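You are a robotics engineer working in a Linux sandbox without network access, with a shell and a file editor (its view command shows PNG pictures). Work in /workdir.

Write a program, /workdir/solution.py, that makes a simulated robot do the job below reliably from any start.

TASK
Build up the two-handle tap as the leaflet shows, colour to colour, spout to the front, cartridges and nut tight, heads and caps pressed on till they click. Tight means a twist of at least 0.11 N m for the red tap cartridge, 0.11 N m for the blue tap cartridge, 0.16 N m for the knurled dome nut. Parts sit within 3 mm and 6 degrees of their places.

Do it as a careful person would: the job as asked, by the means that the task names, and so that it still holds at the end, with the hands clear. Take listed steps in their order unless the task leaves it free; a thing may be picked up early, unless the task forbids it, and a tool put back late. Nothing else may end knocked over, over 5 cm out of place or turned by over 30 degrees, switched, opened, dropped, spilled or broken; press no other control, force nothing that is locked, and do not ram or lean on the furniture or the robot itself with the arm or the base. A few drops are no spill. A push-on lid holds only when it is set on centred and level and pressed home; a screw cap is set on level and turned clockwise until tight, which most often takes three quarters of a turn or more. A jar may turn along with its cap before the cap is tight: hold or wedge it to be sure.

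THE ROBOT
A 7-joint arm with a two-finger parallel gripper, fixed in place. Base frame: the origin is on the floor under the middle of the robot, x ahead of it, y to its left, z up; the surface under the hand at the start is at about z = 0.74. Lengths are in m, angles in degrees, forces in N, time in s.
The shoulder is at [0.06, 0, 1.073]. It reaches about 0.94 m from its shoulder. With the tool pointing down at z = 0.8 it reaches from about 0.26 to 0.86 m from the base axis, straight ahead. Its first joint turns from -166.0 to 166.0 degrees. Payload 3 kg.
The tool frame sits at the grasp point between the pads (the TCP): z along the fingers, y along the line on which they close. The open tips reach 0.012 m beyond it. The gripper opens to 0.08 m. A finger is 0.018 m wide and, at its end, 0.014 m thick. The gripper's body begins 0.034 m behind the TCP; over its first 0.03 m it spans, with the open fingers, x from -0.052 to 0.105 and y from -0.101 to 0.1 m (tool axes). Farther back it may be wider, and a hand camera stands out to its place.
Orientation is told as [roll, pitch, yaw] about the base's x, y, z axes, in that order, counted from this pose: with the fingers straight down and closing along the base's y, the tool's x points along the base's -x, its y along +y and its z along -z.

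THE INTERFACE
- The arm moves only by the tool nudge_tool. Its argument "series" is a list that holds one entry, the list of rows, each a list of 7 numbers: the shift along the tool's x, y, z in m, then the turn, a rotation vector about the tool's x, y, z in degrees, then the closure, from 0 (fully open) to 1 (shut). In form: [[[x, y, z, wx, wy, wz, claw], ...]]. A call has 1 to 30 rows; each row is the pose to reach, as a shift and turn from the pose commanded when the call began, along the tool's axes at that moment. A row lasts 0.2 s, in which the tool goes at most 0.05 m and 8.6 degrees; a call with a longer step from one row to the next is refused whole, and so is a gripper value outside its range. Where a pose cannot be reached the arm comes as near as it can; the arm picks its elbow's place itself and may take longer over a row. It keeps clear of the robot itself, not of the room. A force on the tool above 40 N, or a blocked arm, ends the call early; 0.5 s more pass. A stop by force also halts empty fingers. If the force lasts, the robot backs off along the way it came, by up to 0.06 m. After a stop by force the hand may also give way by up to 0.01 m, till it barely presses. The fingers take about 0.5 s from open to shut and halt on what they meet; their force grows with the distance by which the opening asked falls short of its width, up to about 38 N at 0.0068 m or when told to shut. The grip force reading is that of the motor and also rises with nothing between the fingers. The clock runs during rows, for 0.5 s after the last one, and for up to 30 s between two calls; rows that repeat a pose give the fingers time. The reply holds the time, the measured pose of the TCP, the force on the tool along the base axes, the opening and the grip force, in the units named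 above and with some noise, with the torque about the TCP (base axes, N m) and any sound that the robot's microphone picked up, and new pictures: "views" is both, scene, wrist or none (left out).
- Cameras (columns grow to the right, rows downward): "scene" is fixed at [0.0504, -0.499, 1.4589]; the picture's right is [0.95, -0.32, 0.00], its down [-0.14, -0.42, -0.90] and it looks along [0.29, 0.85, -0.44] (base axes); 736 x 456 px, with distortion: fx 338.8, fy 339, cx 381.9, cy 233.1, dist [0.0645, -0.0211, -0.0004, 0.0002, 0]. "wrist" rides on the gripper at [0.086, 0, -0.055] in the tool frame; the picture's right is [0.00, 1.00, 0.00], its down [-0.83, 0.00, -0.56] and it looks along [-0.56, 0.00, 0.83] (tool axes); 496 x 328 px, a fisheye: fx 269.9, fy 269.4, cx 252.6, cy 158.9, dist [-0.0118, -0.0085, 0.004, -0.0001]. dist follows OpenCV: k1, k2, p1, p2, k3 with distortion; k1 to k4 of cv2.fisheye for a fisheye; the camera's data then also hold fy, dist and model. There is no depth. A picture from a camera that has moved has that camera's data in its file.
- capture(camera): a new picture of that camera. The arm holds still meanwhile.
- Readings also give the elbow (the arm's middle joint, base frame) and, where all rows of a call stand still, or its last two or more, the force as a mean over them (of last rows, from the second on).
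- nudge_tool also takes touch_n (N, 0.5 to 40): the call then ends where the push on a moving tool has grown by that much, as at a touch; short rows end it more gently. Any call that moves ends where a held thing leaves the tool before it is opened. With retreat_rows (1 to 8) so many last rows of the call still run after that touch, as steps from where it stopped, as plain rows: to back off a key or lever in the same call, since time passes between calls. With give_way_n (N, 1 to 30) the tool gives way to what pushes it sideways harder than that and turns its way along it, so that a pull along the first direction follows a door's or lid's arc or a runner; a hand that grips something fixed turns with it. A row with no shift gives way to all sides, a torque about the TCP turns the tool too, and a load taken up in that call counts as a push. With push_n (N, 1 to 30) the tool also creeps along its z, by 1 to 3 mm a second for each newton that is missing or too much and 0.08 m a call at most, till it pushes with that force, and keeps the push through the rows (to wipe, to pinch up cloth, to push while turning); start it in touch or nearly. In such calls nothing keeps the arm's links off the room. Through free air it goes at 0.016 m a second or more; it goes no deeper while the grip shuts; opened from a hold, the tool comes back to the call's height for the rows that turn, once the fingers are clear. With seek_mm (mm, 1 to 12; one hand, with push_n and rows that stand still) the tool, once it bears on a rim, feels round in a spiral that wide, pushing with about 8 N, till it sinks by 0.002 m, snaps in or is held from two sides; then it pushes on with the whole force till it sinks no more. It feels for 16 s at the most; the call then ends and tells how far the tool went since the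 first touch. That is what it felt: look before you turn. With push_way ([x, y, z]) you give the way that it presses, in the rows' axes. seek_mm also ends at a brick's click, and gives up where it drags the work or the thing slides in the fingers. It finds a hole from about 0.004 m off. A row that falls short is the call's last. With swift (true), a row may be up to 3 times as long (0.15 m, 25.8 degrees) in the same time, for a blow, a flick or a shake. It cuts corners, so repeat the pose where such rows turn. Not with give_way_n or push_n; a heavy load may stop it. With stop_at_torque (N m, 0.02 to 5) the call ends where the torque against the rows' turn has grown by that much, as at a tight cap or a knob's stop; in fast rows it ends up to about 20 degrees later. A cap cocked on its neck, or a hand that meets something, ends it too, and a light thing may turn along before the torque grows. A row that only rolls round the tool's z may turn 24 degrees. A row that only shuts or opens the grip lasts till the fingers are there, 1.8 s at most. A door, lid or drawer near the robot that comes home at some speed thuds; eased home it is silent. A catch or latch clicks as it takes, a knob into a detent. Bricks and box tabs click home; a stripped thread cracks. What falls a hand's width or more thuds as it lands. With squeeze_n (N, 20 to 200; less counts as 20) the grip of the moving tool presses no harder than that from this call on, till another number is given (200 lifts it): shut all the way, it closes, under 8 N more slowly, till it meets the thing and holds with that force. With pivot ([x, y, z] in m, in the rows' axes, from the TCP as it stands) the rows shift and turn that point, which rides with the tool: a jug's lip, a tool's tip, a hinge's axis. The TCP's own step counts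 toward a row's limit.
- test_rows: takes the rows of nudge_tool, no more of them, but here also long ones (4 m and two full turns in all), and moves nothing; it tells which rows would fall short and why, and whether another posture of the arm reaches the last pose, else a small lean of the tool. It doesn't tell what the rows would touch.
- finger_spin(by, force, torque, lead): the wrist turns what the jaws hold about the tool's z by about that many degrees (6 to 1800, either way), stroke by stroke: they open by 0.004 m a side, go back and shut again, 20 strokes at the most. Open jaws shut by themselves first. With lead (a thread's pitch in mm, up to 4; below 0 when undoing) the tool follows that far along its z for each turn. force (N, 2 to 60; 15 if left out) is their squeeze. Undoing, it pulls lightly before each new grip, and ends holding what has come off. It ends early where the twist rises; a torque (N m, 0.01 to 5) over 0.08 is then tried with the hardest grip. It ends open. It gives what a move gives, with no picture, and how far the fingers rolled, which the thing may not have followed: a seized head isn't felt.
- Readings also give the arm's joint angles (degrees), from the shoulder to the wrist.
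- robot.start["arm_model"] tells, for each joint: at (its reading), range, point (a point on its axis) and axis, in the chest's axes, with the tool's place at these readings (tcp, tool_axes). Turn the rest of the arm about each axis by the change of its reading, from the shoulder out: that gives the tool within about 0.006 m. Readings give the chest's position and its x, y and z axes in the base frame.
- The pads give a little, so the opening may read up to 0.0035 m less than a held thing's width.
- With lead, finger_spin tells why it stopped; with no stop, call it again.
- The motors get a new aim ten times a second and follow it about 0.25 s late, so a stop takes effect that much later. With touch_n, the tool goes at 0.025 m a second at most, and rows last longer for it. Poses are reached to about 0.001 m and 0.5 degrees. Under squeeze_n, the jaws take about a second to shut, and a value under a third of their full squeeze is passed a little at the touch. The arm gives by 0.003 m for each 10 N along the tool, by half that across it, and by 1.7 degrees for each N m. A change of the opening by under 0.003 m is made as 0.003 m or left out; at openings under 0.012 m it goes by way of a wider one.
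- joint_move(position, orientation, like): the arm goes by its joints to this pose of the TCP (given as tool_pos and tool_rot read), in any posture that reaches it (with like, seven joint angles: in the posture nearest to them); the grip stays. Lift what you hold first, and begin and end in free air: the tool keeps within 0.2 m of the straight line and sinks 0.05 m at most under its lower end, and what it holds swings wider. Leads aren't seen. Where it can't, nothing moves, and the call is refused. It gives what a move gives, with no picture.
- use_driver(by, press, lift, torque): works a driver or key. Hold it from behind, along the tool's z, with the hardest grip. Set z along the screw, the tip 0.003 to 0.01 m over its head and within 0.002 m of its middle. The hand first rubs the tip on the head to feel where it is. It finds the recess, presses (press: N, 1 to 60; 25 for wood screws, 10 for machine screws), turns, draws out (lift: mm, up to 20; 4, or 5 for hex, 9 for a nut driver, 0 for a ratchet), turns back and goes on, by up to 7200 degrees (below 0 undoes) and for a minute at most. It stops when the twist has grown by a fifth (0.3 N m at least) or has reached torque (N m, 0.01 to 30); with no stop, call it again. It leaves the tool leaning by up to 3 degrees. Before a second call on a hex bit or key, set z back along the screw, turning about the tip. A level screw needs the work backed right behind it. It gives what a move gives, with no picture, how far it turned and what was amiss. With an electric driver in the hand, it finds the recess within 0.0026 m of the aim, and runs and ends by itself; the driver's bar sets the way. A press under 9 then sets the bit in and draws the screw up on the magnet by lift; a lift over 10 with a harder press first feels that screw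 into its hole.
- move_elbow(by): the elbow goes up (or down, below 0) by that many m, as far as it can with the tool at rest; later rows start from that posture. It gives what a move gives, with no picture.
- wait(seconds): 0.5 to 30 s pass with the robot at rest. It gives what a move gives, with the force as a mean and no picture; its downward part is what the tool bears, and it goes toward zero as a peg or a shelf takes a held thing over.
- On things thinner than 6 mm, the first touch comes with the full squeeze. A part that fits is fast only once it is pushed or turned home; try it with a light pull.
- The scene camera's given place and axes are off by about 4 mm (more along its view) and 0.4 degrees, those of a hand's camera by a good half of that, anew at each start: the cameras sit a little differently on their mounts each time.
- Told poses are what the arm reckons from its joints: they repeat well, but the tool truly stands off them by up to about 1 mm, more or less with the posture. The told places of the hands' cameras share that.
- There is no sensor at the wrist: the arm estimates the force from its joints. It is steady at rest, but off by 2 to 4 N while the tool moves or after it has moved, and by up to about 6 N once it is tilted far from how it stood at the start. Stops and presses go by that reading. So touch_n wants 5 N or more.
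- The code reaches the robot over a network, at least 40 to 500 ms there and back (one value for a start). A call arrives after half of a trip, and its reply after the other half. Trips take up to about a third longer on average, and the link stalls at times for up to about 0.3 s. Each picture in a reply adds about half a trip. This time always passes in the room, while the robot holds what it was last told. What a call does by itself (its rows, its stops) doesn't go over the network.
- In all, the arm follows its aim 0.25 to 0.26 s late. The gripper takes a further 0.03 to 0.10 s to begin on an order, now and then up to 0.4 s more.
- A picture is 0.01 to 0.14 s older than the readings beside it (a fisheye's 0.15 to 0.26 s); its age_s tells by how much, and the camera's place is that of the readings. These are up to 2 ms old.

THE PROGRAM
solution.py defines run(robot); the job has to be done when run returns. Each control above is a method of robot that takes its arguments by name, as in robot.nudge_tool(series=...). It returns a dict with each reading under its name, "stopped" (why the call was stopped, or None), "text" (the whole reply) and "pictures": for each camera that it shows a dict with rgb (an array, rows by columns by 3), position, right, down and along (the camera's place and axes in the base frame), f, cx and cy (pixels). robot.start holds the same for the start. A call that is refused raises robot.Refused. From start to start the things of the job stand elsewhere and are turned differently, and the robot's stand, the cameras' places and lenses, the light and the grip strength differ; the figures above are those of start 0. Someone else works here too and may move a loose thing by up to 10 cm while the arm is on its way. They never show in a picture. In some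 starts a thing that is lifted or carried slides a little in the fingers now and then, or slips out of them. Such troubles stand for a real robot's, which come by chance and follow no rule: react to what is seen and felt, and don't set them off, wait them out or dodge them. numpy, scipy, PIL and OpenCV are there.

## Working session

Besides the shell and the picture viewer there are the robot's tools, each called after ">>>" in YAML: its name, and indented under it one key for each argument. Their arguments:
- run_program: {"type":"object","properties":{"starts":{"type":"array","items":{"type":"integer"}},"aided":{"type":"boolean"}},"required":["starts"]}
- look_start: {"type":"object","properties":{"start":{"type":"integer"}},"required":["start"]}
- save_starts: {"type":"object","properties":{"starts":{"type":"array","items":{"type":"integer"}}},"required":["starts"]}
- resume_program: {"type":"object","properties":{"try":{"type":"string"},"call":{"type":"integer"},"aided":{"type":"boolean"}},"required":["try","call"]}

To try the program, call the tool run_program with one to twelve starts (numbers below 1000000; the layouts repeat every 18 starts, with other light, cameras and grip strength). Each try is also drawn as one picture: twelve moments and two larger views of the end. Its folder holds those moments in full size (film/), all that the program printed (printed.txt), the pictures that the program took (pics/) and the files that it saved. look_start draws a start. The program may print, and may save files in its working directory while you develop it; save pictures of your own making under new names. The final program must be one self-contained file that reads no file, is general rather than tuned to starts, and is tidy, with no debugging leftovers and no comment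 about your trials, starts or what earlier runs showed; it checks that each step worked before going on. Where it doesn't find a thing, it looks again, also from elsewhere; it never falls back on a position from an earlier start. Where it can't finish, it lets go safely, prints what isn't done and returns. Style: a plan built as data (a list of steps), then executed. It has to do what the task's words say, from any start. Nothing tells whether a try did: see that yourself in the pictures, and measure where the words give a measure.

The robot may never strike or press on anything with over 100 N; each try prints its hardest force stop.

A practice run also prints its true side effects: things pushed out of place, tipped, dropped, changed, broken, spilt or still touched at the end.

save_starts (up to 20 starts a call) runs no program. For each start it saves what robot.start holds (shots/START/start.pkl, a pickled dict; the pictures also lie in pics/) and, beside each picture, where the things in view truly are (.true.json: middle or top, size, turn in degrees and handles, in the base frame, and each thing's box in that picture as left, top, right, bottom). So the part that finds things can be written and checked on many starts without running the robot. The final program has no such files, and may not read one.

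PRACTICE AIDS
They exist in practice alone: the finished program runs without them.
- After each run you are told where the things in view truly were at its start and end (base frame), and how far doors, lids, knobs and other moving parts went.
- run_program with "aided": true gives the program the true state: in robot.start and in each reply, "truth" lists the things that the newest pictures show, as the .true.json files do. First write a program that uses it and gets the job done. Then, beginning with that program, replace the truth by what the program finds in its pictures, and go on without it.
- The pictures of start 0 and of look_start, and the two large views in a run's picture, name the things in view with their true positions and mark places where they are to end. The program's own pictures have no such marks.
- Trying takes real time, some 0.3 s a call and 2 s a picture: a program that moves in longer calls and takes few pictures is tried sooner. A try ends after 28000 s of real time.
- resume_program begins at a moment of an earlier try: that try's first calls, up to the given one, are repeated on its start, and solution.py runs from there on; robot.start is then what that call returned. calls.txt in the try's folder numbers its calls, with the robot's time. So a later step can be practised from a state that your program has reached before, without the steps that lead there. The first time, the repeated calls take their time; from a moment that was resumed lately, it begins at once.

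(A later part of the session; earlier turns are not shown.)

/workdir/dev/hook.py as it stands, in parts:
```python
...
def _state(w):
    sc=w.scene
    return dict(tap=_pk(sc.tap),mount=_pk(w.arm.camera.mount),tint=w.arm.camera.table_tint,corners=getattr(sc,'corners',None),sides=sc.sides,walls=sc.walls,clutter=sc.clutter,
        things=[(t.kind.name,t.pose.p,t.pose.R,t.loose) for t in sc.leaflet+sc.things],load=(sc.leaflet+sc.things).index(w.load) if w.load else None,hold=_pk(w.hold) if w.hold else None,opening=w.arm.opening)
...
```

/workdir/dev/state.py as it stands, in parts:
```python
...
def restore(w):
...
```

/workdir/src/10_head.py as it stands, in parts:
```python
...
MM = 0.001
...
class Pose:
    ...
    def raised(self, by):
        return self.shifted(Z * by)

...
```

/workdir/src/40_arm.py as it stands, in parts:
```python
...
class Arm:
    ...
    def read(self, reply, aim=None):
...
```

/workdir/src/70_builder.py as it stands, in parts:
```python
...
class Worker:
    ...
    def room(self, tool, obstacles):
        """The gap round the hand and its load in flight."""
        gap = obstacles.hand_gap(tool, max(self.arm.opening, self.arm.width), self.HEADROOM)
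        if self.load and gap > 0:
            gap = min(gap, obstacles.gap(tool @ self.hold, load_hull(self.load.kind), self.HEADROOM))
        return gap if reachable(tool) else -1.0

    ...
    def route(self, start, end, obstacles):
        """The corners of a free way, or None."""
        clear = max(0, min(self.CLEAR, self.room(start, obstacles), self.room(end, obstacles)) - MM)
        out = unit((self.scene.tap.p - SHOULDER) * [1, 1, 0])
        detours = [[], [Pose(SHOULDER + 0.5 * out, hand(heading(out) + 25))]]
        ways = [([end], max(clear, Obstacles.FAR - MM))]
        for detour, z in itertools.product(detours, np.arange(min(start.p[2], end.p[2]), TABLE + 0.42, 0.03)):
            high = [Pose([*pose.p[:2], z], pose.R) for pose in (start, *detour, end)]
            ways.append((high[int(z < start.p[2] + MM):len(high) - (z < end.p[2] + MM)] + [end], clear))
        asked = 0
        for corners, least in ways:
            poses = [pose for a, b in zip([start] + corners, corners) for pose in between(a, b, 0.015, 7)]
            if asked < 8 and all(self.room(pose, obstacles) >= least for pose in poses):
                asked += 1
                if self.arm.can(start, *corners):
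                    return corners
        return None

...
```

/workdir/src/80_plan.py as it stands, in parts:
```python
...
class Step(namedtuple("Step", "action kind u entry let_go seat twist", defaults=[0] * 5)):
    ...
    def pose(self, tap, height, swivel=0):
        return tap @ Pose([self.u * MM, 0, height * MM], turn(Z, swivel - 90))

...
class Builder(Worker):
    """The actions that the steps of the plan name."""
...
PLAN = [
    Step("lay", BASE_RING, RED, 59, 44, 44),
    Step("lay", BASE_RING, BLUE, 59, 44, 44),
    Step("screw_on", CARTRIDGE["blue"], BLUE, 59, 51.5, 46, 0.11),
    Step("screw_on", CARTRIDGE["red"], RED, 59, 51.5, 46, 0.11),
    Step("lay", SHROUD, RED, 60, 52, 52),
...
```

```bash
cd /workdir; cat src/80_plan*; cat dev/hook.py dev/rec.py dev/state.py dev/mk.sh dev/tr.sh dev/dv.py
```

```text
# ---------------------------------------------------------------- building the tap

class Step(namedtuple("Step", "action kind u entry let_go seat twist", defaults=[0] * 5)):
    """u is the place along the tap. Heights are those of the part's foot over the table, in mm:
    where it first meets its guide, where the fingers leave it, and where it ends."""

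    def pose(self, tap, height, swivel=0):
        return tap @ Pose([self.u * MM, 0, height * MM], turn(Z, swivel - 90))

    def goals(self, tap):
        return [Goal(0, self.pose(tap, self.let_go, swivel)) for swivel in range(0, 360, 10 if self.kind.round else 360)]


def stands(thing):
    return thing.kind.round and thing.pose.axis[2] > 0.99


class Builder(Worker):
    """The actions that the steps of the plan name."""

    EASY = 5.5

    def resting_places(self, thing, step, obstacles):
        """Goals on the table for a thing; each also costs what it takes to fit the thing from there."""
        kind, seats, goals = thing.kind, step.goals(self.scene.tap), []
        attitudes = [turn(Y, 11.5) if kind is SPOUT else np.eye(3)] + [thing.pose.R] * int(thing.pose.axis[2] < 0.7)
        for attitude in attitudes:
            known = {}
            for goal in spots(self.scene, thing, attitude, obstacles, 3 if attitude[2, 2] > 0.7 else 5):
                moved = Thing(kind, goal.pose)
                key = tuple(goal.pose.p.round(3)) if stands(moved) else len(known)
                if key not in known:
                    known[key] = min(ease(moved, seats, obstacles), 30)
                goals.append((Goal(goal.cost + known[key], goal.pose), known[key]))
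        return goals

    def stage(self, thing, step, views, cost, also=()):
        """Moves a thing to a place from which it is clearly easier to fit than at this cost, if there is one."""
        places = self.resting_places(thing, step, self.scene.obstacles([thing], also))
        goals = [goal for goal, then in places if then < cost - 1]
        way = self.choose([thing], goals, rough=True)
        if way.grip:
            self.take(thing, way.grip, views)
            self.put_down(way.goal.pose)
        elif cost == np.inf:
            self.shove(thing, goals)
        return way.grip or cost == np.inf

    def fetch(self, step):
        """Takes the step's part in a grip that can fit it; returns the pose to bring it to."""
        scene = self.scene
        if not scene.loose(step.kind):
            self.survey()
        for _ in range(5):
            things = scene.loose(step.kind)
            self.must(things, f"no {step.kind.name} is in sight")
            things = [thing for thing in things if stands(thing)] or things[:1]
            views = [] if stands(things[0]) else self.inspect(things[0])
            way = self.choose(things, step.goals(scene.tap))
            if way.cost < self.EASY or not self.stage(way.thing, step, views, way.cost):
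                self.take(way.thing, way.grip, views)
                return way.goal.pose
        raise Trouble(f"the {step.kind.name} can't be brought to a good place")

    def insert(self, step):
        """Brings the step's part over its place and lowers it, feeling for the way where it meets a rim."""
        arm, pose = self.arm, self.fetch(step)
        lead = (step.entry - step.let_go + 4) * MM
        self.goto(pose.raised(lead + 0.015) @ self.hold.inverse())
        self.check_hold()
        tool = pose @ self.hold.inverse()
        self.must(arm.move(tool.raised(lead), touch_n=TOUCH), f"the {step.kind.name} met something over its place")
        arm.settle(tool.raised(lead))
        for _ in range(3):
            arm.move(Pose([*arm.aim.p[:2], tool.p[2] - 2 * MM], tool.R), step=3 * MM, touch_n=TOUCH - 2)
            print("  foot", step.kind.name, self.scene.tap.local((arm.tool @ self.hold).p) / MM, arm.force)
            if arm.tool.p[2] < tool.p[2] + 2.5 * MM:
                return
            arm.push(10, seek_mm=4)
            print("  seek", self.scene.tap.local((arm.tool @ self.hold).p) / MM, arm.stopped[:60])
        raise Trouble(f"the {step.kind.name} does not go onto its place")

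    def leave(self, step, height):
        """Lets go of the part on the tap; returns it."""
        thing = self.load
        self.let_go()
        thing.pose, thing.loose = step.pose(self.scene.tap, height), False
        return thing

    def confirm(self, thing):
        """Checks in a picture that the thing sits where it should."""
        self.goto(self.above(self.arm.aim, self.scene.obstacles()))
        changes = np.diag([MM, MM, 2 * MM, 0.01, 0.01, 0.05])[:3 if thing.kind.round else 6]
        pose, fits = refine(thing.kind, thing.pose, [self.arm.look()], changes)

    def stance(self, thing, height, opening, arc=0):
        """Tool poses, 7.5 degrees apart, that go clockwise round the axis of a thing on the tap; None if it is barred."""
        obstacles, point = self.scene.obstacles([thing]), thing.pose.at(height * Z)
        out, options = heading(point - SHOULDER), []
        for pitch, middle in itertools.product(range(0, -25, -4), range(-30, 91, 15)):
            tools = [Pose(point, hand(out + middle + arc / 2 - yaw, pitch)) for yaw in np.arange(0, arc + 1, 7.5)]
            options.append((max(strain(tool.p, tool.R) for tool in tools), tools))
        for cost, tools in sorted(options, key=lambda option: option[0]):
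            if cost < np.inf and all(obstacles.hand_gap(tool, opening) > 0 for tool in tools) and self.arm.can(*tools[::4]):
                return tools
        return None

    def press_top(self, thing, force=0):
        """Presses on the thing with the shut fingertips; returns how far it stands over its seat."""
        arm, top = self.arm, thing.kind.ends[1, 2]
        self.must(tools := self.stance(thing, top + 0.012, 0.0), f"the top of the {thing.kind.name} can't be reached")
        tool = tools[0].shifted(-0.012 * (tools[0].axis + Z))
        self.goto(self.above(arm.aim, self.scene.obstacles()))
        arm.grip(0, squeeze_n=20)
        self.goto(tool.raised(0.014))
        arm.move(tool.raised(-3 * MM), step=3 * MM, touch_n=TOUCH - 2)
        print("  top", thing.kind.name, (arm.tool.p[2] - tool.p[2]) / MM, arm.force, arm.snaps)
        if force:
            arm.push(force, rows=10)
            print("  pressed", thing.kind.name, (arm.tool.p[2] - tool.p[2]) / MM, arm.force, arm.snaps)
        proud = arm.tool.p[2] - tool.p[2]
        self.must(arm.move(tool.raised(0.02), step=0.01), "the hand could not rise")
        return proud

    def lay(self, step):
        self.insert(step)
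        self.confirm(self.leave(step, step.seat))

    def click_on(self, step):
        arm, snaps = self.arm, self.arm.snaps
        self.insert(step)
        for force in (15, 22, 30):
            if arm.snaps == snaps:
                arm.push(force)
                print("  push", force, self.scene.tap.local((arm.tool @ self.hold).p) / MM, arm.force, arm.snaps)
        arm.move(arm.aim.raised(MM))
        self.press_top(self.leave(step, step.seat), 28)

    def screw_on(self, step):
        arm = self.arm
        self.insert(step)
        thing = self.leave(step, step.seat)
        handle = HANDLES[step.kind][0]
        opening, height = handle.width + 9 * MM, handle.points[0, 2] + 13 * MM
        tools = self.stance(thing, height, opening, 120)
        if not tools or tools[0].axis[2] > -0.999:
            tools = self.stance(thing, height, opening, 60)
        self.must(tools, f"the {step.kind.name} can't be reached for turning")
        arc, left = 7.5 * (len(tools) - 1), (step.let_go - step.seat) * MM
        self.goto(self.above(arm.aim, self.scene.obstacles()))
        arm.grip(opening)
        self.goto(tools[0].raised(left))
        for k in range(int(1700 / arc)):
            arm.settle(tools[0].raised(left), 0.6 * MM)
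            arm.grip(0, squeeze_n=20)
            left = max(0, left - 1.5 * MM * arc / 360)
            w0, t0 = arm.width, arm.torque[2]
            arm.follow([tool.raised(left) for tool in tools[1:]], stop_at_torque=0.35)
            print("  stroke", k, w0, arm.width, t0, arm.torque[2], arm.force, (arm.stopped or "")[:30], arm.snaps, "crack" in arm.text)
            stuck = arm.stopped and arm.torque[2] > 0.3
            arm.grip(opening)
            arm.move(tools[0].raised(left))
            if stuck or k > 10:
                break
        self.press_top(thing)

    def clear_front(self, step):
        """Moves the loose parts that the mounted spout would hang over."""
        scene = self.scene
        spout = Thing(SPOUT, step.pose(scene.tap, step.seat))
        for later in PLAN[PLAN.index(step) + 2:]:
            for thing in scene.loose(later.kind):
                seats, others = later.goals(scene.tap), [thing, *scene.loose(SPOUT)]
                cost = min(ease(thing, seats, scene.obstacles(others, [spout])), 30)
                if cost > ease(thing, seats, scene.obstacles(others)) + 1.2:
                    self.stage(thing, later, [], cost, [spout])


RED, BLUE = -90, 90
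PLAN = [
    Step("lay", BASE_RING, RED, 59, 44, 44),
    Step("lay", BASE_RING, BLUE, 59, 44, 44),
    Step("screw_on", CARTRIDGE["blue"], BLUE, 59, 51.5, 46, 0.11),
    Step("screw_on", CARTRIDGE["red"], RED, 59, 51.5, 46, 0.11),
    Step("lay", SHROUD, RED, 60, 52, 52),
    Step("lay", SHROUD, BLUE, 60, 52, 52),
    Step("lay", GLIDE_RING, 0, 94, 66, 44),
    Step("clear_front", SPOUT, 0, seat=49),
    Step("lay", SPOUT, 0, 94, 49, 49),
    Step("lay", GLIDE_RING, 0, 94, 89, 89),
    Step("screw_on", NUT, 0, 107, 99, 94, 0.16),
    Step("click_on", HEAD["red"], RED, 100, 96, 86),
    Step("click_on", HEAD["blue"], BLUE, 100, 96, 86),
    Step("click_on", CAP["red"], RED, 114, 111, 107),
    Step("click_on", CAP["blue"], BLUE, 114, 111, 107),
]


def run(robot):
    builder = Builder(robot)
    builder.find_tap()
    builder.survey()
    for step in PLAN:
        getattr(builder, step.action)(step)
DUMP=[]
TNAME={'shroud':'valve shroud','dome nut':'knurled dome nut','spout':'swivel spout','leaflet':'tap leaflet'}
for h in ('red','blue'): TNAME.update({f'{h} head':f'{h} tap head',f'{h} cap':f'{h} index cap',f'{h} cartridge':f'{h} tap cartridge'})
np.set_printoptions(precision=2,suppress=True,linewidth=200)
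import time as _time,pickle as _pickle
_T0=_time.time()
def _pk(p): return (p.p,p.R)
def _state(w):
    sc=w.scene
    return dict(tap=_pk(sc.tap),mount=_pk(w.arm.camera.mount),tint=w.arm.camera.table_tint,corners=getattr(sc,'corners',None),sides=sc.sides,walls=sc.walls,clutter=sc.clutter,
        things=[(t.kind.name,t.pose.p,t.pose.R,t.loose) for t in sc.leaflet+sc.things],load=(sc.leaflet+sc.things).index(w.load) if w.load else None,hold=_pk(w.hold) if w.hold else None,opening=w.arm.opening)
def _short(a):
    if isinstance(a,Thing): return a.kind.name
    if isinstance(a,Step): return f'{getattr(a.kind,"name","")}@{a.u}'
    if isinstance(a,Grip): return f'grip(c{a.cost:.1f} w{a.handle.width*1e3:.0f} lean{angle_between(a.tool.axis,-Z):.0f} roll{np.degrees(np.arcsin(a.tool.R[2,1])):.0f})'
    return ''
def _wrap(cls,name):
    f=getattr(cls,name,None)
    if f is None: return
    def g(self,*a,**k):
        r=self.arm.robot
        r.note(f'>> {name}',*map(_short,a),f'[{_time.time()-_T0:.0f}s]')
        if self.scene: DUMP.append((name,r._n,len(r._pics),[_short(x) for x in a],_state(self)))
        out=f(self,*a,**k)
        if self.scene: DUMP.append(('/'+name,r._n,len(r._pics),[_short(x) for x in a],_state(self)))
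        return out
    setattr(cls,name,g)
for _n in 'find_tap survey inspect take let_go put_down insert lay screw_on click_on screw stage shove clear_front recover check_hold confirm'.split(): _wrap(Builder,_n)
_refine=refine
def refine(kind,pose,views,*a,**k):
    p,f=_refine(kind,pose,views,*a,**k)
    if k or a: print(f'  refine {kind.name} n{len(views)} fit {f:.2f} d{(p.at(kind.middle)-pose.at(kind.middle))*1e3} turn {np.degrees(np.linalg.norm(rotation_vector(p.R@pose.R.T))):.1f}',file=_NOTE[0]._f,flush=True)
    return p,f
_NOTE=[None]; _init=Worker.__init__
def _newinit(self,robot):
    _NOTE[0]=robot; _init(self,robot)
Worker.__init__=_newinit


class Recorder:
    SKIP=('time','tool_pos','tool_rot','wrist_force','wrist_torque','gripper_width','gripper_force','joint angles','elbow','chest position','chest axes',"joints allow a turn about the tool's z of",'truth')
    def __init__(self,robot):
        self._r=robot; self.start=robot.start; self.Refused=robot.Refused; self._n=0; self._f=open('trace.txt','w'); self._pics=[]; self._last=robot.start
    def note(self,*a):
        print('#',*a,file=self._f,flush=True)
    def __getattr__(self,name):
        def call(**kw):
            try: r=getattr(self._r,name)(**kw)
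            except Exception as e:
                print(name,'REFUSED',e,file=self._f,flush=True); raise
            self._n+=1
            a={k:(f'{len(v[0])}rows claw{v[0][-1][6]:.2f}' if k=='series' else v) for k,v in kw.items()}
            extra=' | '.join(l for l in r.get('text','').split('\n') if l.split(':')[0] not in self.SKIP)[:400]
            s=''
            if 'tool_pos' in r:
                self._last=r
                s=f"t{r['time']} p{r['tool_pos']} r{r['tool_rot']} F{r['wrist_force']} Tz{r['wrist_torque'][2]} w{r['gripper_width']} j{[round(j) for j in r['joint angles']]}"
            if r.get('pictures'):
                self._pics.append((self._n,{**{k:v for k,v in self._last.items() if k!='pictures'},**r})); extra=f'pic {len(self._pics)-1}'
            print(self._n,name,*(f'{k}={v}' for k,v in a.items()),s,extra,file=self._f,flush=True)
            return r
        return call
_run=run
def run(robot):
    import pickle,builtins
    rec=Recorder(robot); global print
    def print(*a,**k):
        if 'file' not in k: builtins.print('#',*a,file=rec._f,flush=True)
        builtins.print(*a,**k)
    try: _run(rec)
    finally: pickle.dump(dict(start=robot.start,pics=rec._pics,dump=globals().get('DUMP')),open('rec.pkl','wb'))
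# usage: state.py run call  -> writes dev/_state.py with restore(builder)
import sys,pickle,base64,zlib
run,call=sys.argv[1],int(sys.argv[2])
D=pickle.load(open(f'/workdir/runs/{run}/rec.pkl','rb'))['dump']
e=[d for d in D if d[1]<=call][-1]; print('state from',e[0],e[1],e[3])
open('/workdir/dev/_state.py','w').write('''
def restore(w):
    import pickle,base64,zlib
    d=pickle.loads(zlib.decompress(base64.b64decode(%r)))
    sc=w.scene=Scene(Pose(*d['tap'])); w.arm.camera=Camera(Pose(*d['mount']),d['tint'])
    for k in ('corners','sides','walls','clutter'): setattr(sc,k,d[k])
    K={k.name:k for k in KINDS+[LEAFLET]}; th=[]
    for n,p,R,loose in d['things']:
        th.append(Thing(K[n],Pose(p,R))); th[-1].loose=loose
    sc.leaflet=[t for t in th if t.kind is LEAFLET]; sc.things=[t for t in th if t.kind is not LEAFLET]
    w.load=th[d['load']] if d['load'] is not None else None; w.hold=Pose(*d['hold']) if d['hold'] else None; w.arm.opening=d['opening']; w.surveys=1
    return w
def say(w,name):
    a=w.arm; foot=((a.tool@w.hold).p if w.load else a.tool.p)
    print(name,'at',w.scene.tap.local(foot)*1e3,'F',a.force,'T',a.torque,'w',a.width,'|',(a.stopped or '')[:150],'snaps',a.snaps)
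'''%base64.b64encode(zlib.compress(pickle.dumps(e[4]))).decode())
#!/bin/bash
# usage: mk.sh upto extra files...
cd /workdir; up=$1; shift
: > solution.py
for f in src/*.py; do b=$(basename $f); if [[ ! "${b:0:2}" > "$up" ]]; then cat $f >> solution.py; fi; done
for f in "$@"; do echo >> solution.py; cat $f >> solution.py; done
python -c "import ast;ast.parse(open('solution.py').read())" && wc -l solution.py
#!/bin/bash
# usage: tr.sh run from-pattern lines
cd /workdir; sed -n "/$2/,\$p" runs/$1/trace.txt | grep -v "test_rows.*every row\|capture\| wait " | sed 's/nudge_tool series=//; s/ j\[.*\]//; s/; the commanded pose.*//; s/the force on the tool changed by as much as was asked/touch/' | cut -c1-220 | head -${3:-40}
import pickle,glob,sys,time,json,os
sys.path.insert(0,'/workdir/dev')
from mont import mont
def load_src(upto='99'):
    g=sys._getframe(1).f_globals
    for f in sorted(glob.glob('/workdir/src/*.py')):
        if os.path.basename(f)[:2]<=upto: exec(compile(open(f).read(),f,'exec'),g)
    exec(HELP,g)
HELP='''
def rot_of(rpy): return Rotation.from_euler('xyz', rpy, degrees=True).as_matrix() @ np.diag([-1.0,1,-1])
def mkview(r,cam=None): return View(r['pictures']['wrist'],cam or Camera(),Pose(r['tool_pos'],rot_of(r['tool_rot'])),r['gripper_width'])
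def overlay(view,items,half=None,size=420,gain=1.5,centre=None):
    px=[view.project(p.at(s.edges(view,p)[0])) for s,p in items]
    allp=np.concatenate(px) if px else np.array([centre])
    c=(allp.min(0)+allp.max(0))/2 if centre is None else np.array(centre); half=half or (allp.max(0)-allp.min(0)).max()*0.6+6
    k=size/(2*half); M=np.array([[k,0,size/2-k*c[0]],[0,k,size/2-k*c[1]]])
    im=cv2.warpAffine(np.clip(view.rgb[:,:,::-1]*gain,0,255).astype(np.uint8),M,(size,size),flags=cv2.INTER_CUBIC)
    for q,col in zip(px,itertools.cycle([(0,255,0),(255,0,255),(0,255,255)])):
        for p in q@M[:,:2].T+M[:,2]: cv2.circle(im,(int(p[0]*16),int(p[1]*16)),16,col,-1,cv2.LINE_AA,4)
    return im
'''
HELP+='''
def getdata(st):
    d=pickle.load(open(f'/workdir/data/{st}.pkl','rb')); m=Camera(Pose(*d['mount']),d.get('tint',(-0.1,0.04)))
    return Pose(*d['tap']),[mkview(r,m) for r in d['replies']],d['truth']
def ortho(tap,V,z=0.01,step=0.002,u=(-0.55,0.52),v=(-0.32,0.3)):
    U,W=np.meshgrid(np.arange(*u,step),np.arange(v[1],v[0],-step)); P=tap.at(np.stack([U,W,z+0*U],-1))
    acc=0;ws=0
    for view in V:
        px=view.project(P); d=view.pose.p-P; w=(d[...,2]/np.linalg.norm(d,axis=-1))**24*(sample(view.layer('free'),px)>0.99)+1e-12
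        acc=acc+w[...,None]*sample(view.rgb.astype(np.float32),px); ws=ws+w
    return np.clip(acc/ws[...,None]*1.2,0,255).astype(np.uint8)[...,::-1].copy()
'''
HELP+='''
def getscene(st):
    tap,V,T=getdata(st); d=pickle.load(open(f'/workdir/data/scene{st}.pkl','rb'))
    sc=Scene.__new__(Scene); sc.tap=tap
    for k in ('corners','sides','walls','clutter'): setattr(sc,k,d[k])
    K={k.name:k for k in KINDS+[LEAFLET]}; th=[Thing(K[n],Pose(p,R)) for n,p,R in d['things']]
    sc.leaflet=[t for t in th if t.kind is LEAFLET]; sc.things=[t for t in th if t.kind is not LEAFLET]
    return sc,V,T
TNAME={'shroud':'valve shroud','dome nut':'knurled dome nut','spout':'swivel spout','leaflet':'tap leaflet'}
for h in ('red','blue'): TNAME.update({f'{h} head':f'{h} tap head',f'{h} cap':f'{h} index cap',f'{h} cartridge':f'{h} tap cartridge'})
np.set_printoptions(precision=2,suppress=True,linewidth=200)
'''
HELP+='''
class FakeRobot:
    class Refused(Exception): pass
    def __init__(s,start): s.start=start
    def test_rows(s,**k): return {'text':'ok'}
def loadrun(run):
    return pickle.load(open(f'/workdir/runs/{run}/rec.pkl','rb'))
def worker_at(rec,k):
    e=rec['dump'][k]; d=e[4]
    w=Builder(FakeRobot(rec['pics'][e[2]-1][1] if e[2] else rec['start']))
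    sc=w.scene=Scene(Pose(*d['tap'])); w.arm.camera=Camera(Pose(*d['mount']),d['tint'])
    for k in ('corners','sides','walls','clutter'): setattr(sc,k,d[k])
    K={k.name:k for k in KINDS+[LEAFLET]}; th=[]
    for n,p,R,loose in d['things']:
        th.append(Thing(K[n],Pose(p,R))); th[-1].loose=loose
    sc.leaflet=[t for t in th if t.kind is LEAFLET]; sc.things=[t for t in th if t.kind is not LEAFLET]
    w.load=th[d['load']] if d['load'] is not None else None; w.hold=Pose(*d['hold']) if d['hold'] else None; w.arm.opening=d['opening']
    return w
'''
```

```bash
cd /workdir; grep -n "^# >>" runs/023_start9/trace.txt | tail -30; tail -5 runs/023_start9/trace.txt | cut -c1-250; ls runs/023_start9; cat dev/t4.py
```

```text
189:# >> take blue cartridge grip(c0.3 w21 lean0 roll0)  [156s]
215:# >> check_hold [177s]
227:# >> let_go [186s]
311:# >> screw_on red cartridge@-90 [290s]
312:# >> insert red cartridge@-90 [290s]
314:# >> take red cartridge grip(c0.5 w21 lean0 roll0)  [291s]
337:# >> check_hold [307s]
345:# >> let_go [312s]
431:# >> lay shroud@-90 [413s]
432:# >> insert shroud@-90 [413s]
434:# >> take shroud grip(c0.4 w41 lean0 roll0)  [414s]
457:# >> check_hold [439s]
470:# >> let_go [454s]
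473:# >> confirm shroud [456s]
480:# >> lay shroud@90 [459s]
481:# >> insert shroud@90 [459s]
483:# >> take shroud grip(c0.5 w41 lean0 roll0)  [460s]
510:# >> check_hold [488s]
522:# >> let_go [499s]
525:# >> confirm shroud [502s]
532:# >> lay glide ring@0 [505s]
533:# >> insert glide ring@0 [505s]
535:# >> take glide ring grip(c1.1 w36 lean0 roll0)  [506s]
560:# >> check_hold [523s]
569:# >> let_go [529s]
572:# >> confirm glide ring [531s]
579:# >> clear_front spout@0 [534s]
580:# >> stage glide ring glide ring@0    [534s]
582:# >> take glide ring grip(c1.2 w36 lean0 roll0)  [537s]
603:# >> put_down  [550s]
479 nudge_tool series=1rows claw1.00 squeeze_n=200 t766.4 p[0.4151, 0.4382, 0.7536] r[0.0, 0.1, 40.9] F[-0.9, 1.4, 1.9] Tz-0.16 w0.0343 j[47, 36, 3, 122, -5, 23, 13] mean force: [-0.94, 1.4, 2.03]
480 wait seconds=0.5 t767.7 p[0.4151, 0.4382, 0.7536] r[0.0, 0.1, 40.9] F[-0.9, 1.5, 1.8] Tz-0.15 w0.0343 j[47, 36, 3, 122, -5, 23, 13] mean force: [-0.91, 1.51, 1.75]
481 capture camera=wrist  pic 52
  refine glide ring n1 fit 0.57 d[ 1.74  1.5  -1.24] turn 1.7
# >> put_down  [550s]
calls.txt
film
film.png
pics
printed.txt
rec.pkl
solution.py
trace.txt
from dv import *
load_src('40')
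ims=[]
for st in range(18):
    tap,V,T=getdata(st); im=ortho(tap,V[6:]+V[:1]); cv2.putText(im,str(st),(5,22),0,0.8,(0,255,255),2); ims.append(im)
mont(ims,'dev/m.png',3)
```

View /workdir/start0/pics/000_wrist.png

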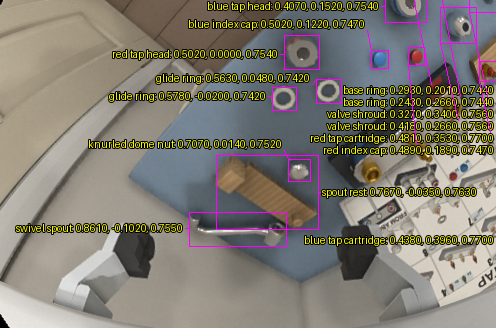

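```bash
cd /workdir; python - <<'E'
import re
p='src/70_builder.py'; s=open(p).read()
s=s.replace("all(self.room(pose, obstacles) >= least for pose in poses)","all(self.room(pose.raised(0.1 * MM), obstacles) >= least for pose in poses)")
open(p,'w').write(s)
E
cat > dev/res.sh <<'E'
#!/bin/bash
# usage: res.sh run call firststep laststep
cd /workdir; python dev/state.py $1 $2
cat > dev/_res.py <<F
def run(robot):
    b=restore(Builder(robot))
    for step in PLAN[$3:$4]:
        getattr(b, step.action)(step)
F
dev/mk.sh 99 dev/hook.py dev/_state.py dev/_res.py dev/rec.py
E
chmod +x dev/res.sh; sed -n 570,584p runs/023_start9/trace.txt | cut -c1-200; dev/res.sh 023_start9 463 7 11
```

```text
457 nudge_tool series=1rows claw0.47 t736.9 p[0.4008, 0.5737, 0.8167] r[-0.3, 0.2, 80.9] F[-0.4, 0.4, 2.7] Tz0.01 w0.0429 j[50, 41, 10, 99, -11, 41, -15] mean force: [-0.5, 0.46, 2.6]
458 nudge_tool series=1rows claw0.47 touch_n=16 t738.8 p[0.4007, 0.5736, 0.8414] r[-0.3, 0.2, 80.9] F[-0.7, -0.4, 1.6] Tz-0.17 w0.0429 j[50, 38, 11, 100, -10, 44, -15] 
# >> confirm glide ring [531s]
459 test_rows series=2rows claw0.47  every row is in reach
460 nudge_tool series=1rows claw0.47 touch_n=20.0 t740.8 p[0.4006, 0.5737, 0.8615] r[-0.3, 0.2, 80.9] F[-1.2, -0.6, 1.5] Tz-0.07 w0.0429 j[49, 36, 11, 100, -10, 46, -16] 
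461 nudge_tool series=1rows claw0.47 t741.8 p[0.4007, 0.5739, 0.8617] r[-0.3, 0.2, 81.4] F[-0.8, -0.6, 1.5] Tz-0.09 w0.0429 j[49, 36, 11, 100, -10, 46, -16] 
462 wait seconds=0.5 t743.1 p[0.4007, 0.5739, 0.8616] r[-0.3, 0.2, 81.4] F[-0.8, -0.5, 1.4] Tz-0.09 w0.0429 j[49, 36, 11, 100, -10, 45, -16] mean force: [-0.78, -0.54, 1.44]
463 capture camera=wrist  pic 49
  refine glide ring n1 fit 0.25 d[ 0.05 -0.06 -0.06] turn 0.0
# >> clear_front spout@0 [534s]
# >> stage glide ring glide ring@0    [534s]
464 test_rows series=5rows claw0.47  every row is in reach
# >> take glide ring grip(c1.2 w36 lean0 roll0)  [537s]
465 nudge_tool series=1rows claw0.42 t747.9 p[0.4007, 0.5738, 0.8616] r[-0.3, 0.2, 81.4] F[-0.7, -0.4, 1.5] Tz-0.09 w0.046 j[49, 36, 11, 100, -10, 45, -16] mean force: [-0.75, -0.5, 1.45]
466 test_rows series=4rows claw0.42  every row is in reach
state from stage 463 ['glide ring', 'glide ring@0', '', '', '']
1754 solution.py
```

>>> resume_program:
  try: "023_start9"
  call: 463

```text
start 9: the program crashed; ended at 1060 s after 211 calls; force stops 0; side effects: tp nut is still touched; picture: runs/024_start9/film.png
truly, at the start (base frame, m): base ring middle [0.115, 0.661, 0.744], turned 121.0 degrees; valve shroud middle [0.104, 0.4, 0.756], turned -104.0 degrees; base ring middle [0.075, 0.508, 0.744], turned -149.0 degrees; valve shroud middle [0.192, 0.478, 0.756], turned -11.0 degrees; glide ring middle [0.414, 0.439, 0.742], turned 171.0 degrees; glide ring middle [0.516, 0.404, 0.742], turned 10.0 degrees; swivel spout middle [0.666, 0.502, 0.794], turned -10.0 degrees; red tap cartridge middle [0.215, 0.571, 0.77], turned 2.0 degrees; red tap head middle [0.356, 0.363, 0.754], turned 15.0 degrees; red index cap middle [0.298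, 0.468, 0.747], turned 130.0 degrees; blue tap cartridge middle [0.155, 0.569, 0.77], turned 2.0 degrees; blue tap head middle [0.279, 0.392, 0.754], turned 11.0 degrees; blue index cap middle [0.352, 0.458, 0.747], turned -14.0 degrees; knurled dome nut middle [0.48, 0.464, 0.752], turned -96.0 degrees
truly, at the end (base frame, m): base ring middle [0.311, 0.574, 0.788], turned -179.0 degrees; valve shroud middle [0.49, 0.575, 0.808], turned 166.0 degrees; base ring middle [0.491, 0.575, 0.788], turned 80.0 degrees; valve shroud middle [0.311, 0.575, 0.808], turned 9.0 degrees; glide ring middle [0.4, 0.575, 0.832], turned -138.0 degrees; glide ring middle [0.4, 0.575, 0.787], turned 20.0 degrees; swivel spout middle [0.399, 0.494, 0.827], turned -1.0 degrees; red tap cartridge middle [0.31, 0.575, 0.813], turned 35.0 degrees; red tap head middle [0.101, 0.415, 0.754], turned 65.0 degrees; red index cap middle [0.298, 0.468, 0.747], turned 130.0 degrees; blue tap cartridge middle [0.49, 0.575, 0.813], turned -25.0 degrees; blue tap head middle [0.279, 0.392, 0.754], turned 11.0 degrees; blue index cap middle [0.48, 0.435, 0.747], turned -24.0 degrees; knurled dome nut middle [0.4, 0.575, 0.857], turned -81.0 degrees; tap leaflet middle [0.393, 0.737, 0.873], turned -1.0 degrees; valve block middle [0.185, 0.57, 0.748], turned 2.0 degrees
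  slid spout [ 1.57 -0.   -0.3 ] [0.   1.08 0.  ]
  foot spout [ 0.39  0.34 49.43] [-2.1 -1.9  4.6]
  slid glide ring [-0.04 -0.    0.62] [ 0.    1.53 -0.  ]
  foot glide ring [ 0.5   0.54 89.7 ] [-2.3 -0.3  2.9]
  slid dome nut [ 0.29 -0.    1.59] [ 0.   -1.57  0.  ]
  foot dome nut [  0.39   0.21 106.7 ] [-1.  -1.1  1.4]
  seek [ -0.33   0.98 103.5 ] stopped in row 8: it sank and bears again, or is held from t
  foot dome nut [ -0.33   0.98 103.5 ] [-1.3 -0.5  0.8]
  seek [ -0.27   1.07 103.5 ] stopped in row 8: it sank and bears again, or is held from t
  foot dome nut [ -0.27   1.07 103.5 ] [-1.3 -0.6  0.7]
  seek [ -0.28   1.15 103.4 ] stopped in row 8: it sank and bears again, or is held from t
Traceback (most recent call last):
  File "solution.py", line 1753, in run
    try: _run(rec)
         ~~~~^^^^^
  File "solution.py", line 1719, in run
    getattr(b, step.action)(step)
    ~~~~~~~~~~~~~~~~~~~~~~~^^^^^^
  File "solution.py", line 1685, in g
    out=f(self,*a,**k)
  File "solution.py", line 1597, in screw_on
    self.insert(step)
    ~~~~~~~~~~~^^^^^^
  File "solution.py", line 1685, in g
    out=f(self,*a,**k)
  File "solution.py", line 1537, in insert
    raise Trouble(f"the {step.kind.name} does not go onto its place")
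<run_path>.Trouble: the dome nut does not go onto its place
```

View /workdir/runs/024_start9/film.png

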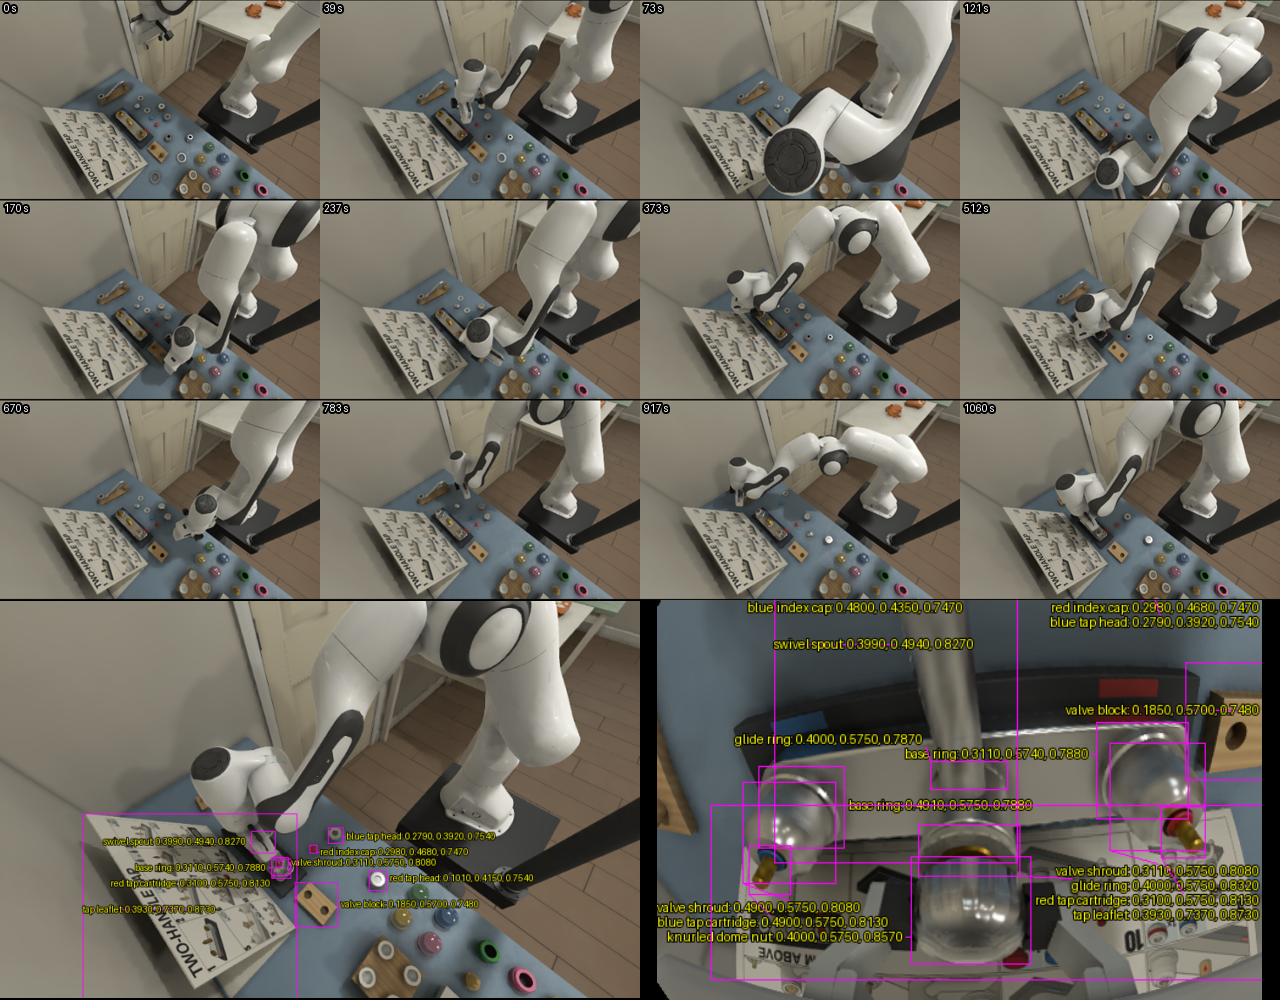

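```bash
cd /workdir; grep "^# \|refine" runs/024_start9/trace.txt | cut -c1-160; dev/tr.sh 024_start9 "take dome nut" 60
```

```text
# >> clear_front spout@0 [484s]
# >> stage glide ring glide ring@0    [485s]
# >> take glide ring grip(c1.2 w36 lean0 roll0)  [487s]
  refine glide ring n1 fit 0.73 d[-0.33  0.14  0.  ] turn 0.0
  refine glide ring n2 fit 0.71 d[-0.03  0.06  0.  ] turn 0.0
  refine glide ring n1 fit 0.59 d[ 1.71  1.5  -1.29] turn 2.0
# >> put_down  [501s]
# >> let_go [510s]
# >> stage dome nut dome nut@0    [513s]
# >> take dome nut grip(c0.3 w36 lean0 roll0)  [514s]
  refine dome nut n1 fit 0.24 d[-0.68  1.59  0.  ] turn 0.0
  refine dome nut n2 fit 0.28 d[-0.61  2.53  0.  ] turn 0.0
  refine dome nut n1 fit 0.19 d[0.26 1.18 1.64] turn 0.8
# >> put_down  [528s]
# >> let_go [543s]
# >> stage red head red head@-90    [545s]
# >> take red head grip(c0.3 w44 lean0 roll0)  [547s]
  refine red head n1 fit 0.39 d[-0.21  0.94  0.  ] turn 0.0
  refine red head n2 fit 0.45 d[-0.05  0.02  0.  ] turn 0.0
  refine red head n1 fit 0.48 d[-0.59  1.57 -0.75] turn 2.5
# >> put_down  [561s]
# >> let_go [577s]
# >> stage blue cap blue cap@90    [580s]
# >> take blue cap grip(c0.7 w22 lean0 roll0)  [581s]
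  refine blue cap n1 fit 0.57 d[-0.58  0.32  0.  ] turn 0.0
  refine blue cap n2 fit 0.58 d[-0.05  0.17  0.  ] turn 0.0
  refine blue cap n1 fit 0.38 d[ 0.31  1.39 -0.56] turn 1.0
# >> put_down  [594s]
# >> let_go [603s]
# >> lay spout@0 [605s]
# >> insert spout@0 [605s]
# >> inspect spout [605s]
  refine spout n3 fit 0.57 d[-0.59 -0.09  0.18] turn 0.5
# >> take spout grip(c1.5 w36 lean20 roll-1)  [617s]
  refine spout n4 fit 0.54 d[0.07 0.31 0.14] turn 0.8
  refine spout n1 fit 0.35 d[-0.12 -0.1   1.42] turn 0.2
# >> check_hold [636s]
  refine spout n1 fit 0.40 d[-0.43 -0.86  2.49] turn 1.3
#   slid spout [ 1.57 -0.   -0.3 ] [0.   1.08 0.  ]
#   foot spout [ 0.39  0.34 49.43] [-2.1 -1.9  4.6]
# >> let_go [649s]
# >> confirm spout [652s]
  refine spout n1 fit 0.36 d[-1.61  0.01  0.77] turn 1.5
# >> lay glide ring@0 [655s]
# >> insert glide ring@0 [655s]
# >> take glide ring grip(c1.1 w36 lean0 roll0)  [656s]
  refine glide ring n1 fit 0.72 d[ 0.73 -0.04  0.  ] turn 0.0
  refine glide ring n2 fit 0.70 d[-0.   -0.01  0.  ] turn 0.0
  refine glide ring n1 fit 0.57 d[ 0.72  1.73 -0.97] turn 1.6
# >> check_hold [680s]
  refine glide ring n1 fit 0.28 d[-0.25  1.94 -1.64] turn 0.0
#   slid glide ring [-0.04 -0.    0.62] [ 0.    1.53 -0.  ]
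#   foot glide ring [ 0.5   0.54 89.7 ] [-2.3 -0.3  2.9]
# >> let_go [689s]
# >> confirm glide ring [691s]
  refine glide ring n1 fit 0.40 d[ 0.52 -0.16  1.22] turn 0.0
# >> screw_on dome nut@0 [694s]
# >> insert dome nut@0 [694s]
# >> take dome nut grip(c0.3 w36 lean0 roll0)  [694s]
  refine dome nut n1 fit 0.35 d[2.27 3.96 0.  ] turn 0.0
  refine dome nut n2 fit 0.34 d[-0.01  0.15  0.  ] turn 0.0
  refine dome nut n1 fit 0.20 d[ 0.27 -1.19  0.57] turn 1.8
# >> check_hold [716s]
  refine dome nut n1 fit 0.23 d[-0.24 -1.82 -1.07] turn 0.2
#   slid dome nut [ 0.29 -0.    1.59] [ 0.   -1.57  0.  ]
#   foot dome nut [  0.39   0.21 106.7 ] [-1.  -1.1  1.4]
#   seek [ -0.33   0.98 103.5 ] stopped in row 8: it sank and bears again, or is held from t
#   foot dome nut [ -0.33   0.98 103.5 ] [-1.3 -0.5  0.8]
#   seek [ -0.27   1.07 103.5 ] stopped in row 8: it sank and bears again, or is held from t
#   foot dome nut [ -0.27   1.07 103.5 ] [-1.3 -0.6  0.7]
#   seek [ -0.28   1.15 103.4 ] stopped in row 8: it sank and bears again, or is held from t
# >> take dome nut grip(c0.3 w36 lean0 roll0)  [514s]
26 1rows claw0.42 t783.2 p[0.5201, 0.3538, 0.7776] r[0.0, 0.0, 61.7] F[-0.4, -0.1, 1.2] Tz-0.12 w0.046
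28 2rows claw0.42 touch_n=20.0 t786.0 p[0.5201, 0.3532, 0.8169] r[0.0, 0.1, 61.7] F[-1.2, -0.2, 1.1] Tz-0.03 w0.046 
29 4rows claw0.42 t787.6 p[0.4922, 0.5035, 0.844] r[0.0, 0.2, 77.3] F[0.0, 0.8, 1.7] Tz-0.02 w0.046 
  refine dome nut n1 fit 0.24 d[-0.68  1.59  0.  ] turn 0.0
33 2rows claw0.42 t791.0 p[0.4824, 0.459, 0.8188] r[0.0, -0.1, 77.2] F[-1.1, -0.5, 2.8] Tz-0.05 w0.046 
  refine dome nut n2 fit 0.28 d[-0.61  2.53  0.  ] turn 0.0
36 5rows claw0.42 touch_n=8 t796.6 p[0.4804, 0.4627, 0.7602] r[0.0, 0.1, 77.2] F[-1.7, 0.5, 1.1] Tz0.19 w0.046 
37 3rows claw0.42 touch_n=8 t798.0 p[0.4807, 0.4628, 0.7538] r[0.0, 0.0, 77.2] F[-0.9, 0.7, 1.9] Tz-0.06 w0.046 
38 1rows claw1.00 squeeze_n=200 t799.3 p[0.4807, 0.4629, 0.7542] r[-0.1, 0.0, 77.6] F[-0.4, 0.4, 2.2] Tz-0.05 w0.0355
  refine dome nut n1 fit 0.19 d[0.26 1.18 1.64] turn 0.8
# >> put_down  [528s]
42 2rows claw1.00 touch_n=20.0 t805.3 p[0.4809, 0.4629, 0.8237] r[0.0, 0.1, 77.6] F[-0.8, -0.3, 1.9] Tz-0.03 w0.0355 
43 8rows claw1.00 t807.7 p[0.2004, 0.4539, 0.8162] r[-0.4, 0.0, 97.8] F[-0.2, -1.3, 0.8] Tz-0.03 w0.0355 
44 2rows claw1.00 touch_n=8 t810.8 p[0.201, 0.4545, 0.7663] r[-0.1, -0.3, 97.8] F[-0.2, 1.0, 1.0] Tz0.04 w0.0355 
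45 5rows claw1.00 touch_n=6 t812.6 p[0.2012, 0.4546, 0.7544] r[-0.2, -0.4, 97.8] F[0.2, 1.1, 3.8] Tz0.05 w0.0355 
# >> let_go [543s]
46 1rows claw0.46 t813.9 p[0.2009, 0.4541, 0.7531] r[-0.1, 0.1, 97.8] F[-0.6, 0.6, 2.5] Tz-0.08 w0.0433
47 1rows claw0.46 touch_n=16 t815.8 p[0.2009, 0.4541, 0.7781] r[-0.1, 0.1, 97.8] F[0.0, 0.0, 3.4] Tz-0.08 w0.0433 
# >> stage red head red head@-90    [545s]
# >> take red head grip(c0.3 w44 lean0 roll0)  [547s]
49 1rows claw0.33 t818.8 p[0.2008, 0.4543, 0.778] r[-0.1, 0.1, 97.8] F[0.0, 0.1, 3.3] Tz-0.09 w0.0542
51 2rows claw0.33 touch_n=20.0 t821.6 p[0.2007, 0.4538, 0.8181] r[-0.1, 0.1, 97.7] F[-1.5, 0.2, 1.9] Tz-0.09 w0.0542 
52 4rows claw0.33 t823.2 p[0.3424, 0.4038, 0.8486] r[0.2, -0.2, 110.7] F[-1.8, -0.6, 1.3] Tz-0.19 w0.0542 
  refine red head n1 fit 0.39 d[-0.21  0.94  0.  ] turn 0.0
56 2rows claw0.33 t826.9 p[0.3573, 0.3618, 0.8233] r[0.1, -0.1, 110.6] F[-1.3, 1.1, 2.3] Tz-0.15 w0.0542 
  refine red head n2 fit 0.45 d[-0.05  0.02  0.  ] turn 0.0
59 5rows claw0.33 touch_n=8 t832.4 p[0.3568, 0.3629, 0.7642] r[0.1, 0.0, 110.5] F[-0.5, 0.6, 2.0] Tz0.06 w0.0542 
60 2rows claw0.33 touch_n=8 t833.7 p[0.3571, 0.3628, 0.7583] r[0.1, -0.1, 110.5] F[-0.8, 0.2, 2.6] Tz0.09 w0.0542 
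61 1rows claw1.00 squeeze_n=200 t835.5 p[0.3572, 0.3627, 0.7585] r[0.1, -0.1, 110.5] F[-0.7, 0.5, 2.5] Tz0.05 w0.0437
  refine red head n1 fit 0.48 d[-0.59  1.57 -0.75] turn 2.5
# >> put_down  [561s]
65 2rows claw1.00 touch_n=20.0 t841.4 p[0.3565, 0.3627, 0.829] r[0.1, -0.1, 110.5] F[-0.2, -0.3, 1.0] Tz-0.09 w0.0437 
66 7rows claw1.00 t843.8 p[0.1001, 0.4146, 0.8194] r[0.2, 0.1, 160.8] F[-0.2, -0.1, 1.3] Tz-0.04 w0.0437 
67 2rows claw1.00 touch_n=8 t846.6 p[0.1016, 0.415, 0.7697] r[0.2, 0.1, 160.7] F[-1.1, 1.2, 1.1] Tz-0.02 w0.0437 
68 5rows claw1.00 touch_n=6 t849.0 p[0.1013, 0.4146, 0.7584] r[0.3, 0.1, 160.7] F[-0.2, 0.2, 3.2] Tz-0.08 w0.0437 stopped in row 5: touch
# >> let_go [577s]
69 1rows claw0.35 t850.3 p[0.1013, 0.4146, 0.7584] r[0.3, 0.1, 160.7] F[-0.5, 0.3, 2.6] Tz-0.08 w0.0519
70 1rows claw0.35 touch_n=16 t852.1 p[0.1015, 0.4141, 0.7835] r[0.3, 0.1, 160.6] F[0.4, -1.1, 1.4] Tz-0.01 w0.0519 
# >> stage blue cap blue cap@90    [580s]
# >> take blue cap grip(c0.7 w22 lean0 roll0)  [581s]
72 1rows claw0.60 t855.1 p[0.1013, 0.4142, 0.7833] r[0.3, 0.1, 160.7] F[0.3, -1.2, 1.4] Tz0.01 w0.0316
74 2rows claw0.60 touch_n=20.0 t857.9 p[0.1016, 0.4142, 0.8236] r[0.3, 0.1, 160.6] F[-0.7, -0.3, 0.7] Tz-0.16 w0.0316 
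75 11rows claw0.60 t861.0 p[0.3638, 0.5008, 0.8502] r[0.4, -0.2, 77.1] F[-1.4, 1.1, 1.9] Tz0.03 w0.0316 
  refine blue cap n1 fit 0.57 d[-0.58  0.32  0.  ] turn 0.0
79 2rows claw0.60 t864.5 p[0.354, 0.456, 0.8138] r[0.0, -0.1, 77.3] F[-0.7, 1.1, 1.2] Tz-0.12 w0.0316 
  refine blue cap n2 fit 0.58 d[-0.05  0.17  0.  ] turn 0.0
82 5rows claw0.60 touch_n=8 t869.6 p[0.3528, 0.4577, 0.7654] r[-0.1, 0.0, 77.3] F[-0.9, -0.9, 2.1] Tz-0.08 w0.0316 
83 3rows claw0.60 touch_n=8 t871.1 p[0.3532, 0.4576, 0.7597] r[-0.2, 0.0, 77.3] F[-0.8, -1.4, 2.1] Tz-0.05 w0.0316 
84 1rows claw1.00 squeeze_n=200 t872.4 p[0.3532, 0.4576, 0.7598] r[-0.2, 0.0, 77.3] F[-0.8, -1.4, 2.2] Tz-0.05 w0.0203
  refine blue cap n1 fit 0.38 d[ 0.31  1.39 -0.56] turn 1.0
# >> put_down  [594s]
88 2rows claw1.00 touch_n=20.0 t878.3 p[0.3526, 0.4574, 0.8291] r[-0.1, 0.0, 77.3] F[-1.3, -0.4, 1.2] Tz-0.05 w0.0203 
89 4rows claw1.00 t880.2 p[0.4816, 0.4333, 0.8214] r[0.0, -0.3, 67.4] F[-1.0, -0.5, 1.4] Tz-0.16 w0.0203 
90 2rows claw1.00 touch_n=8 t883.0 p[0.4807, 0.434, 0.7716] r[0.0, -0.3, 67.5] F[-0.3, 0.7, 2.3] Tz-0.16 w0.0203 
91 5rows claw1.00 touch_n=6 t885.0 p[0.4808, 0.4338, 0.7595] r[-0.5, 0.0, 67.5] F[-1.4, 0.2, 4.1] Tz0.04 w0.0203 
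# >> let_go [603s]
92 1rows claw0.65 t886.3 p[0.4805, 0.4337, 0.7591] r[-0.5, 0.0, 67.5] F[-1.0, 0.7, 1.7] Tz-0.07 w0.0285
93 1rows claw0.65 touch_n=16 t888.2 p[0.4808, 0.4341, 0.7836] r[-0.5, 0.0, 67.5] F[-1.2, 0.0, 1.3] Tz-0.1 w0.0285 
# >> lay spout@0 [605s]
```

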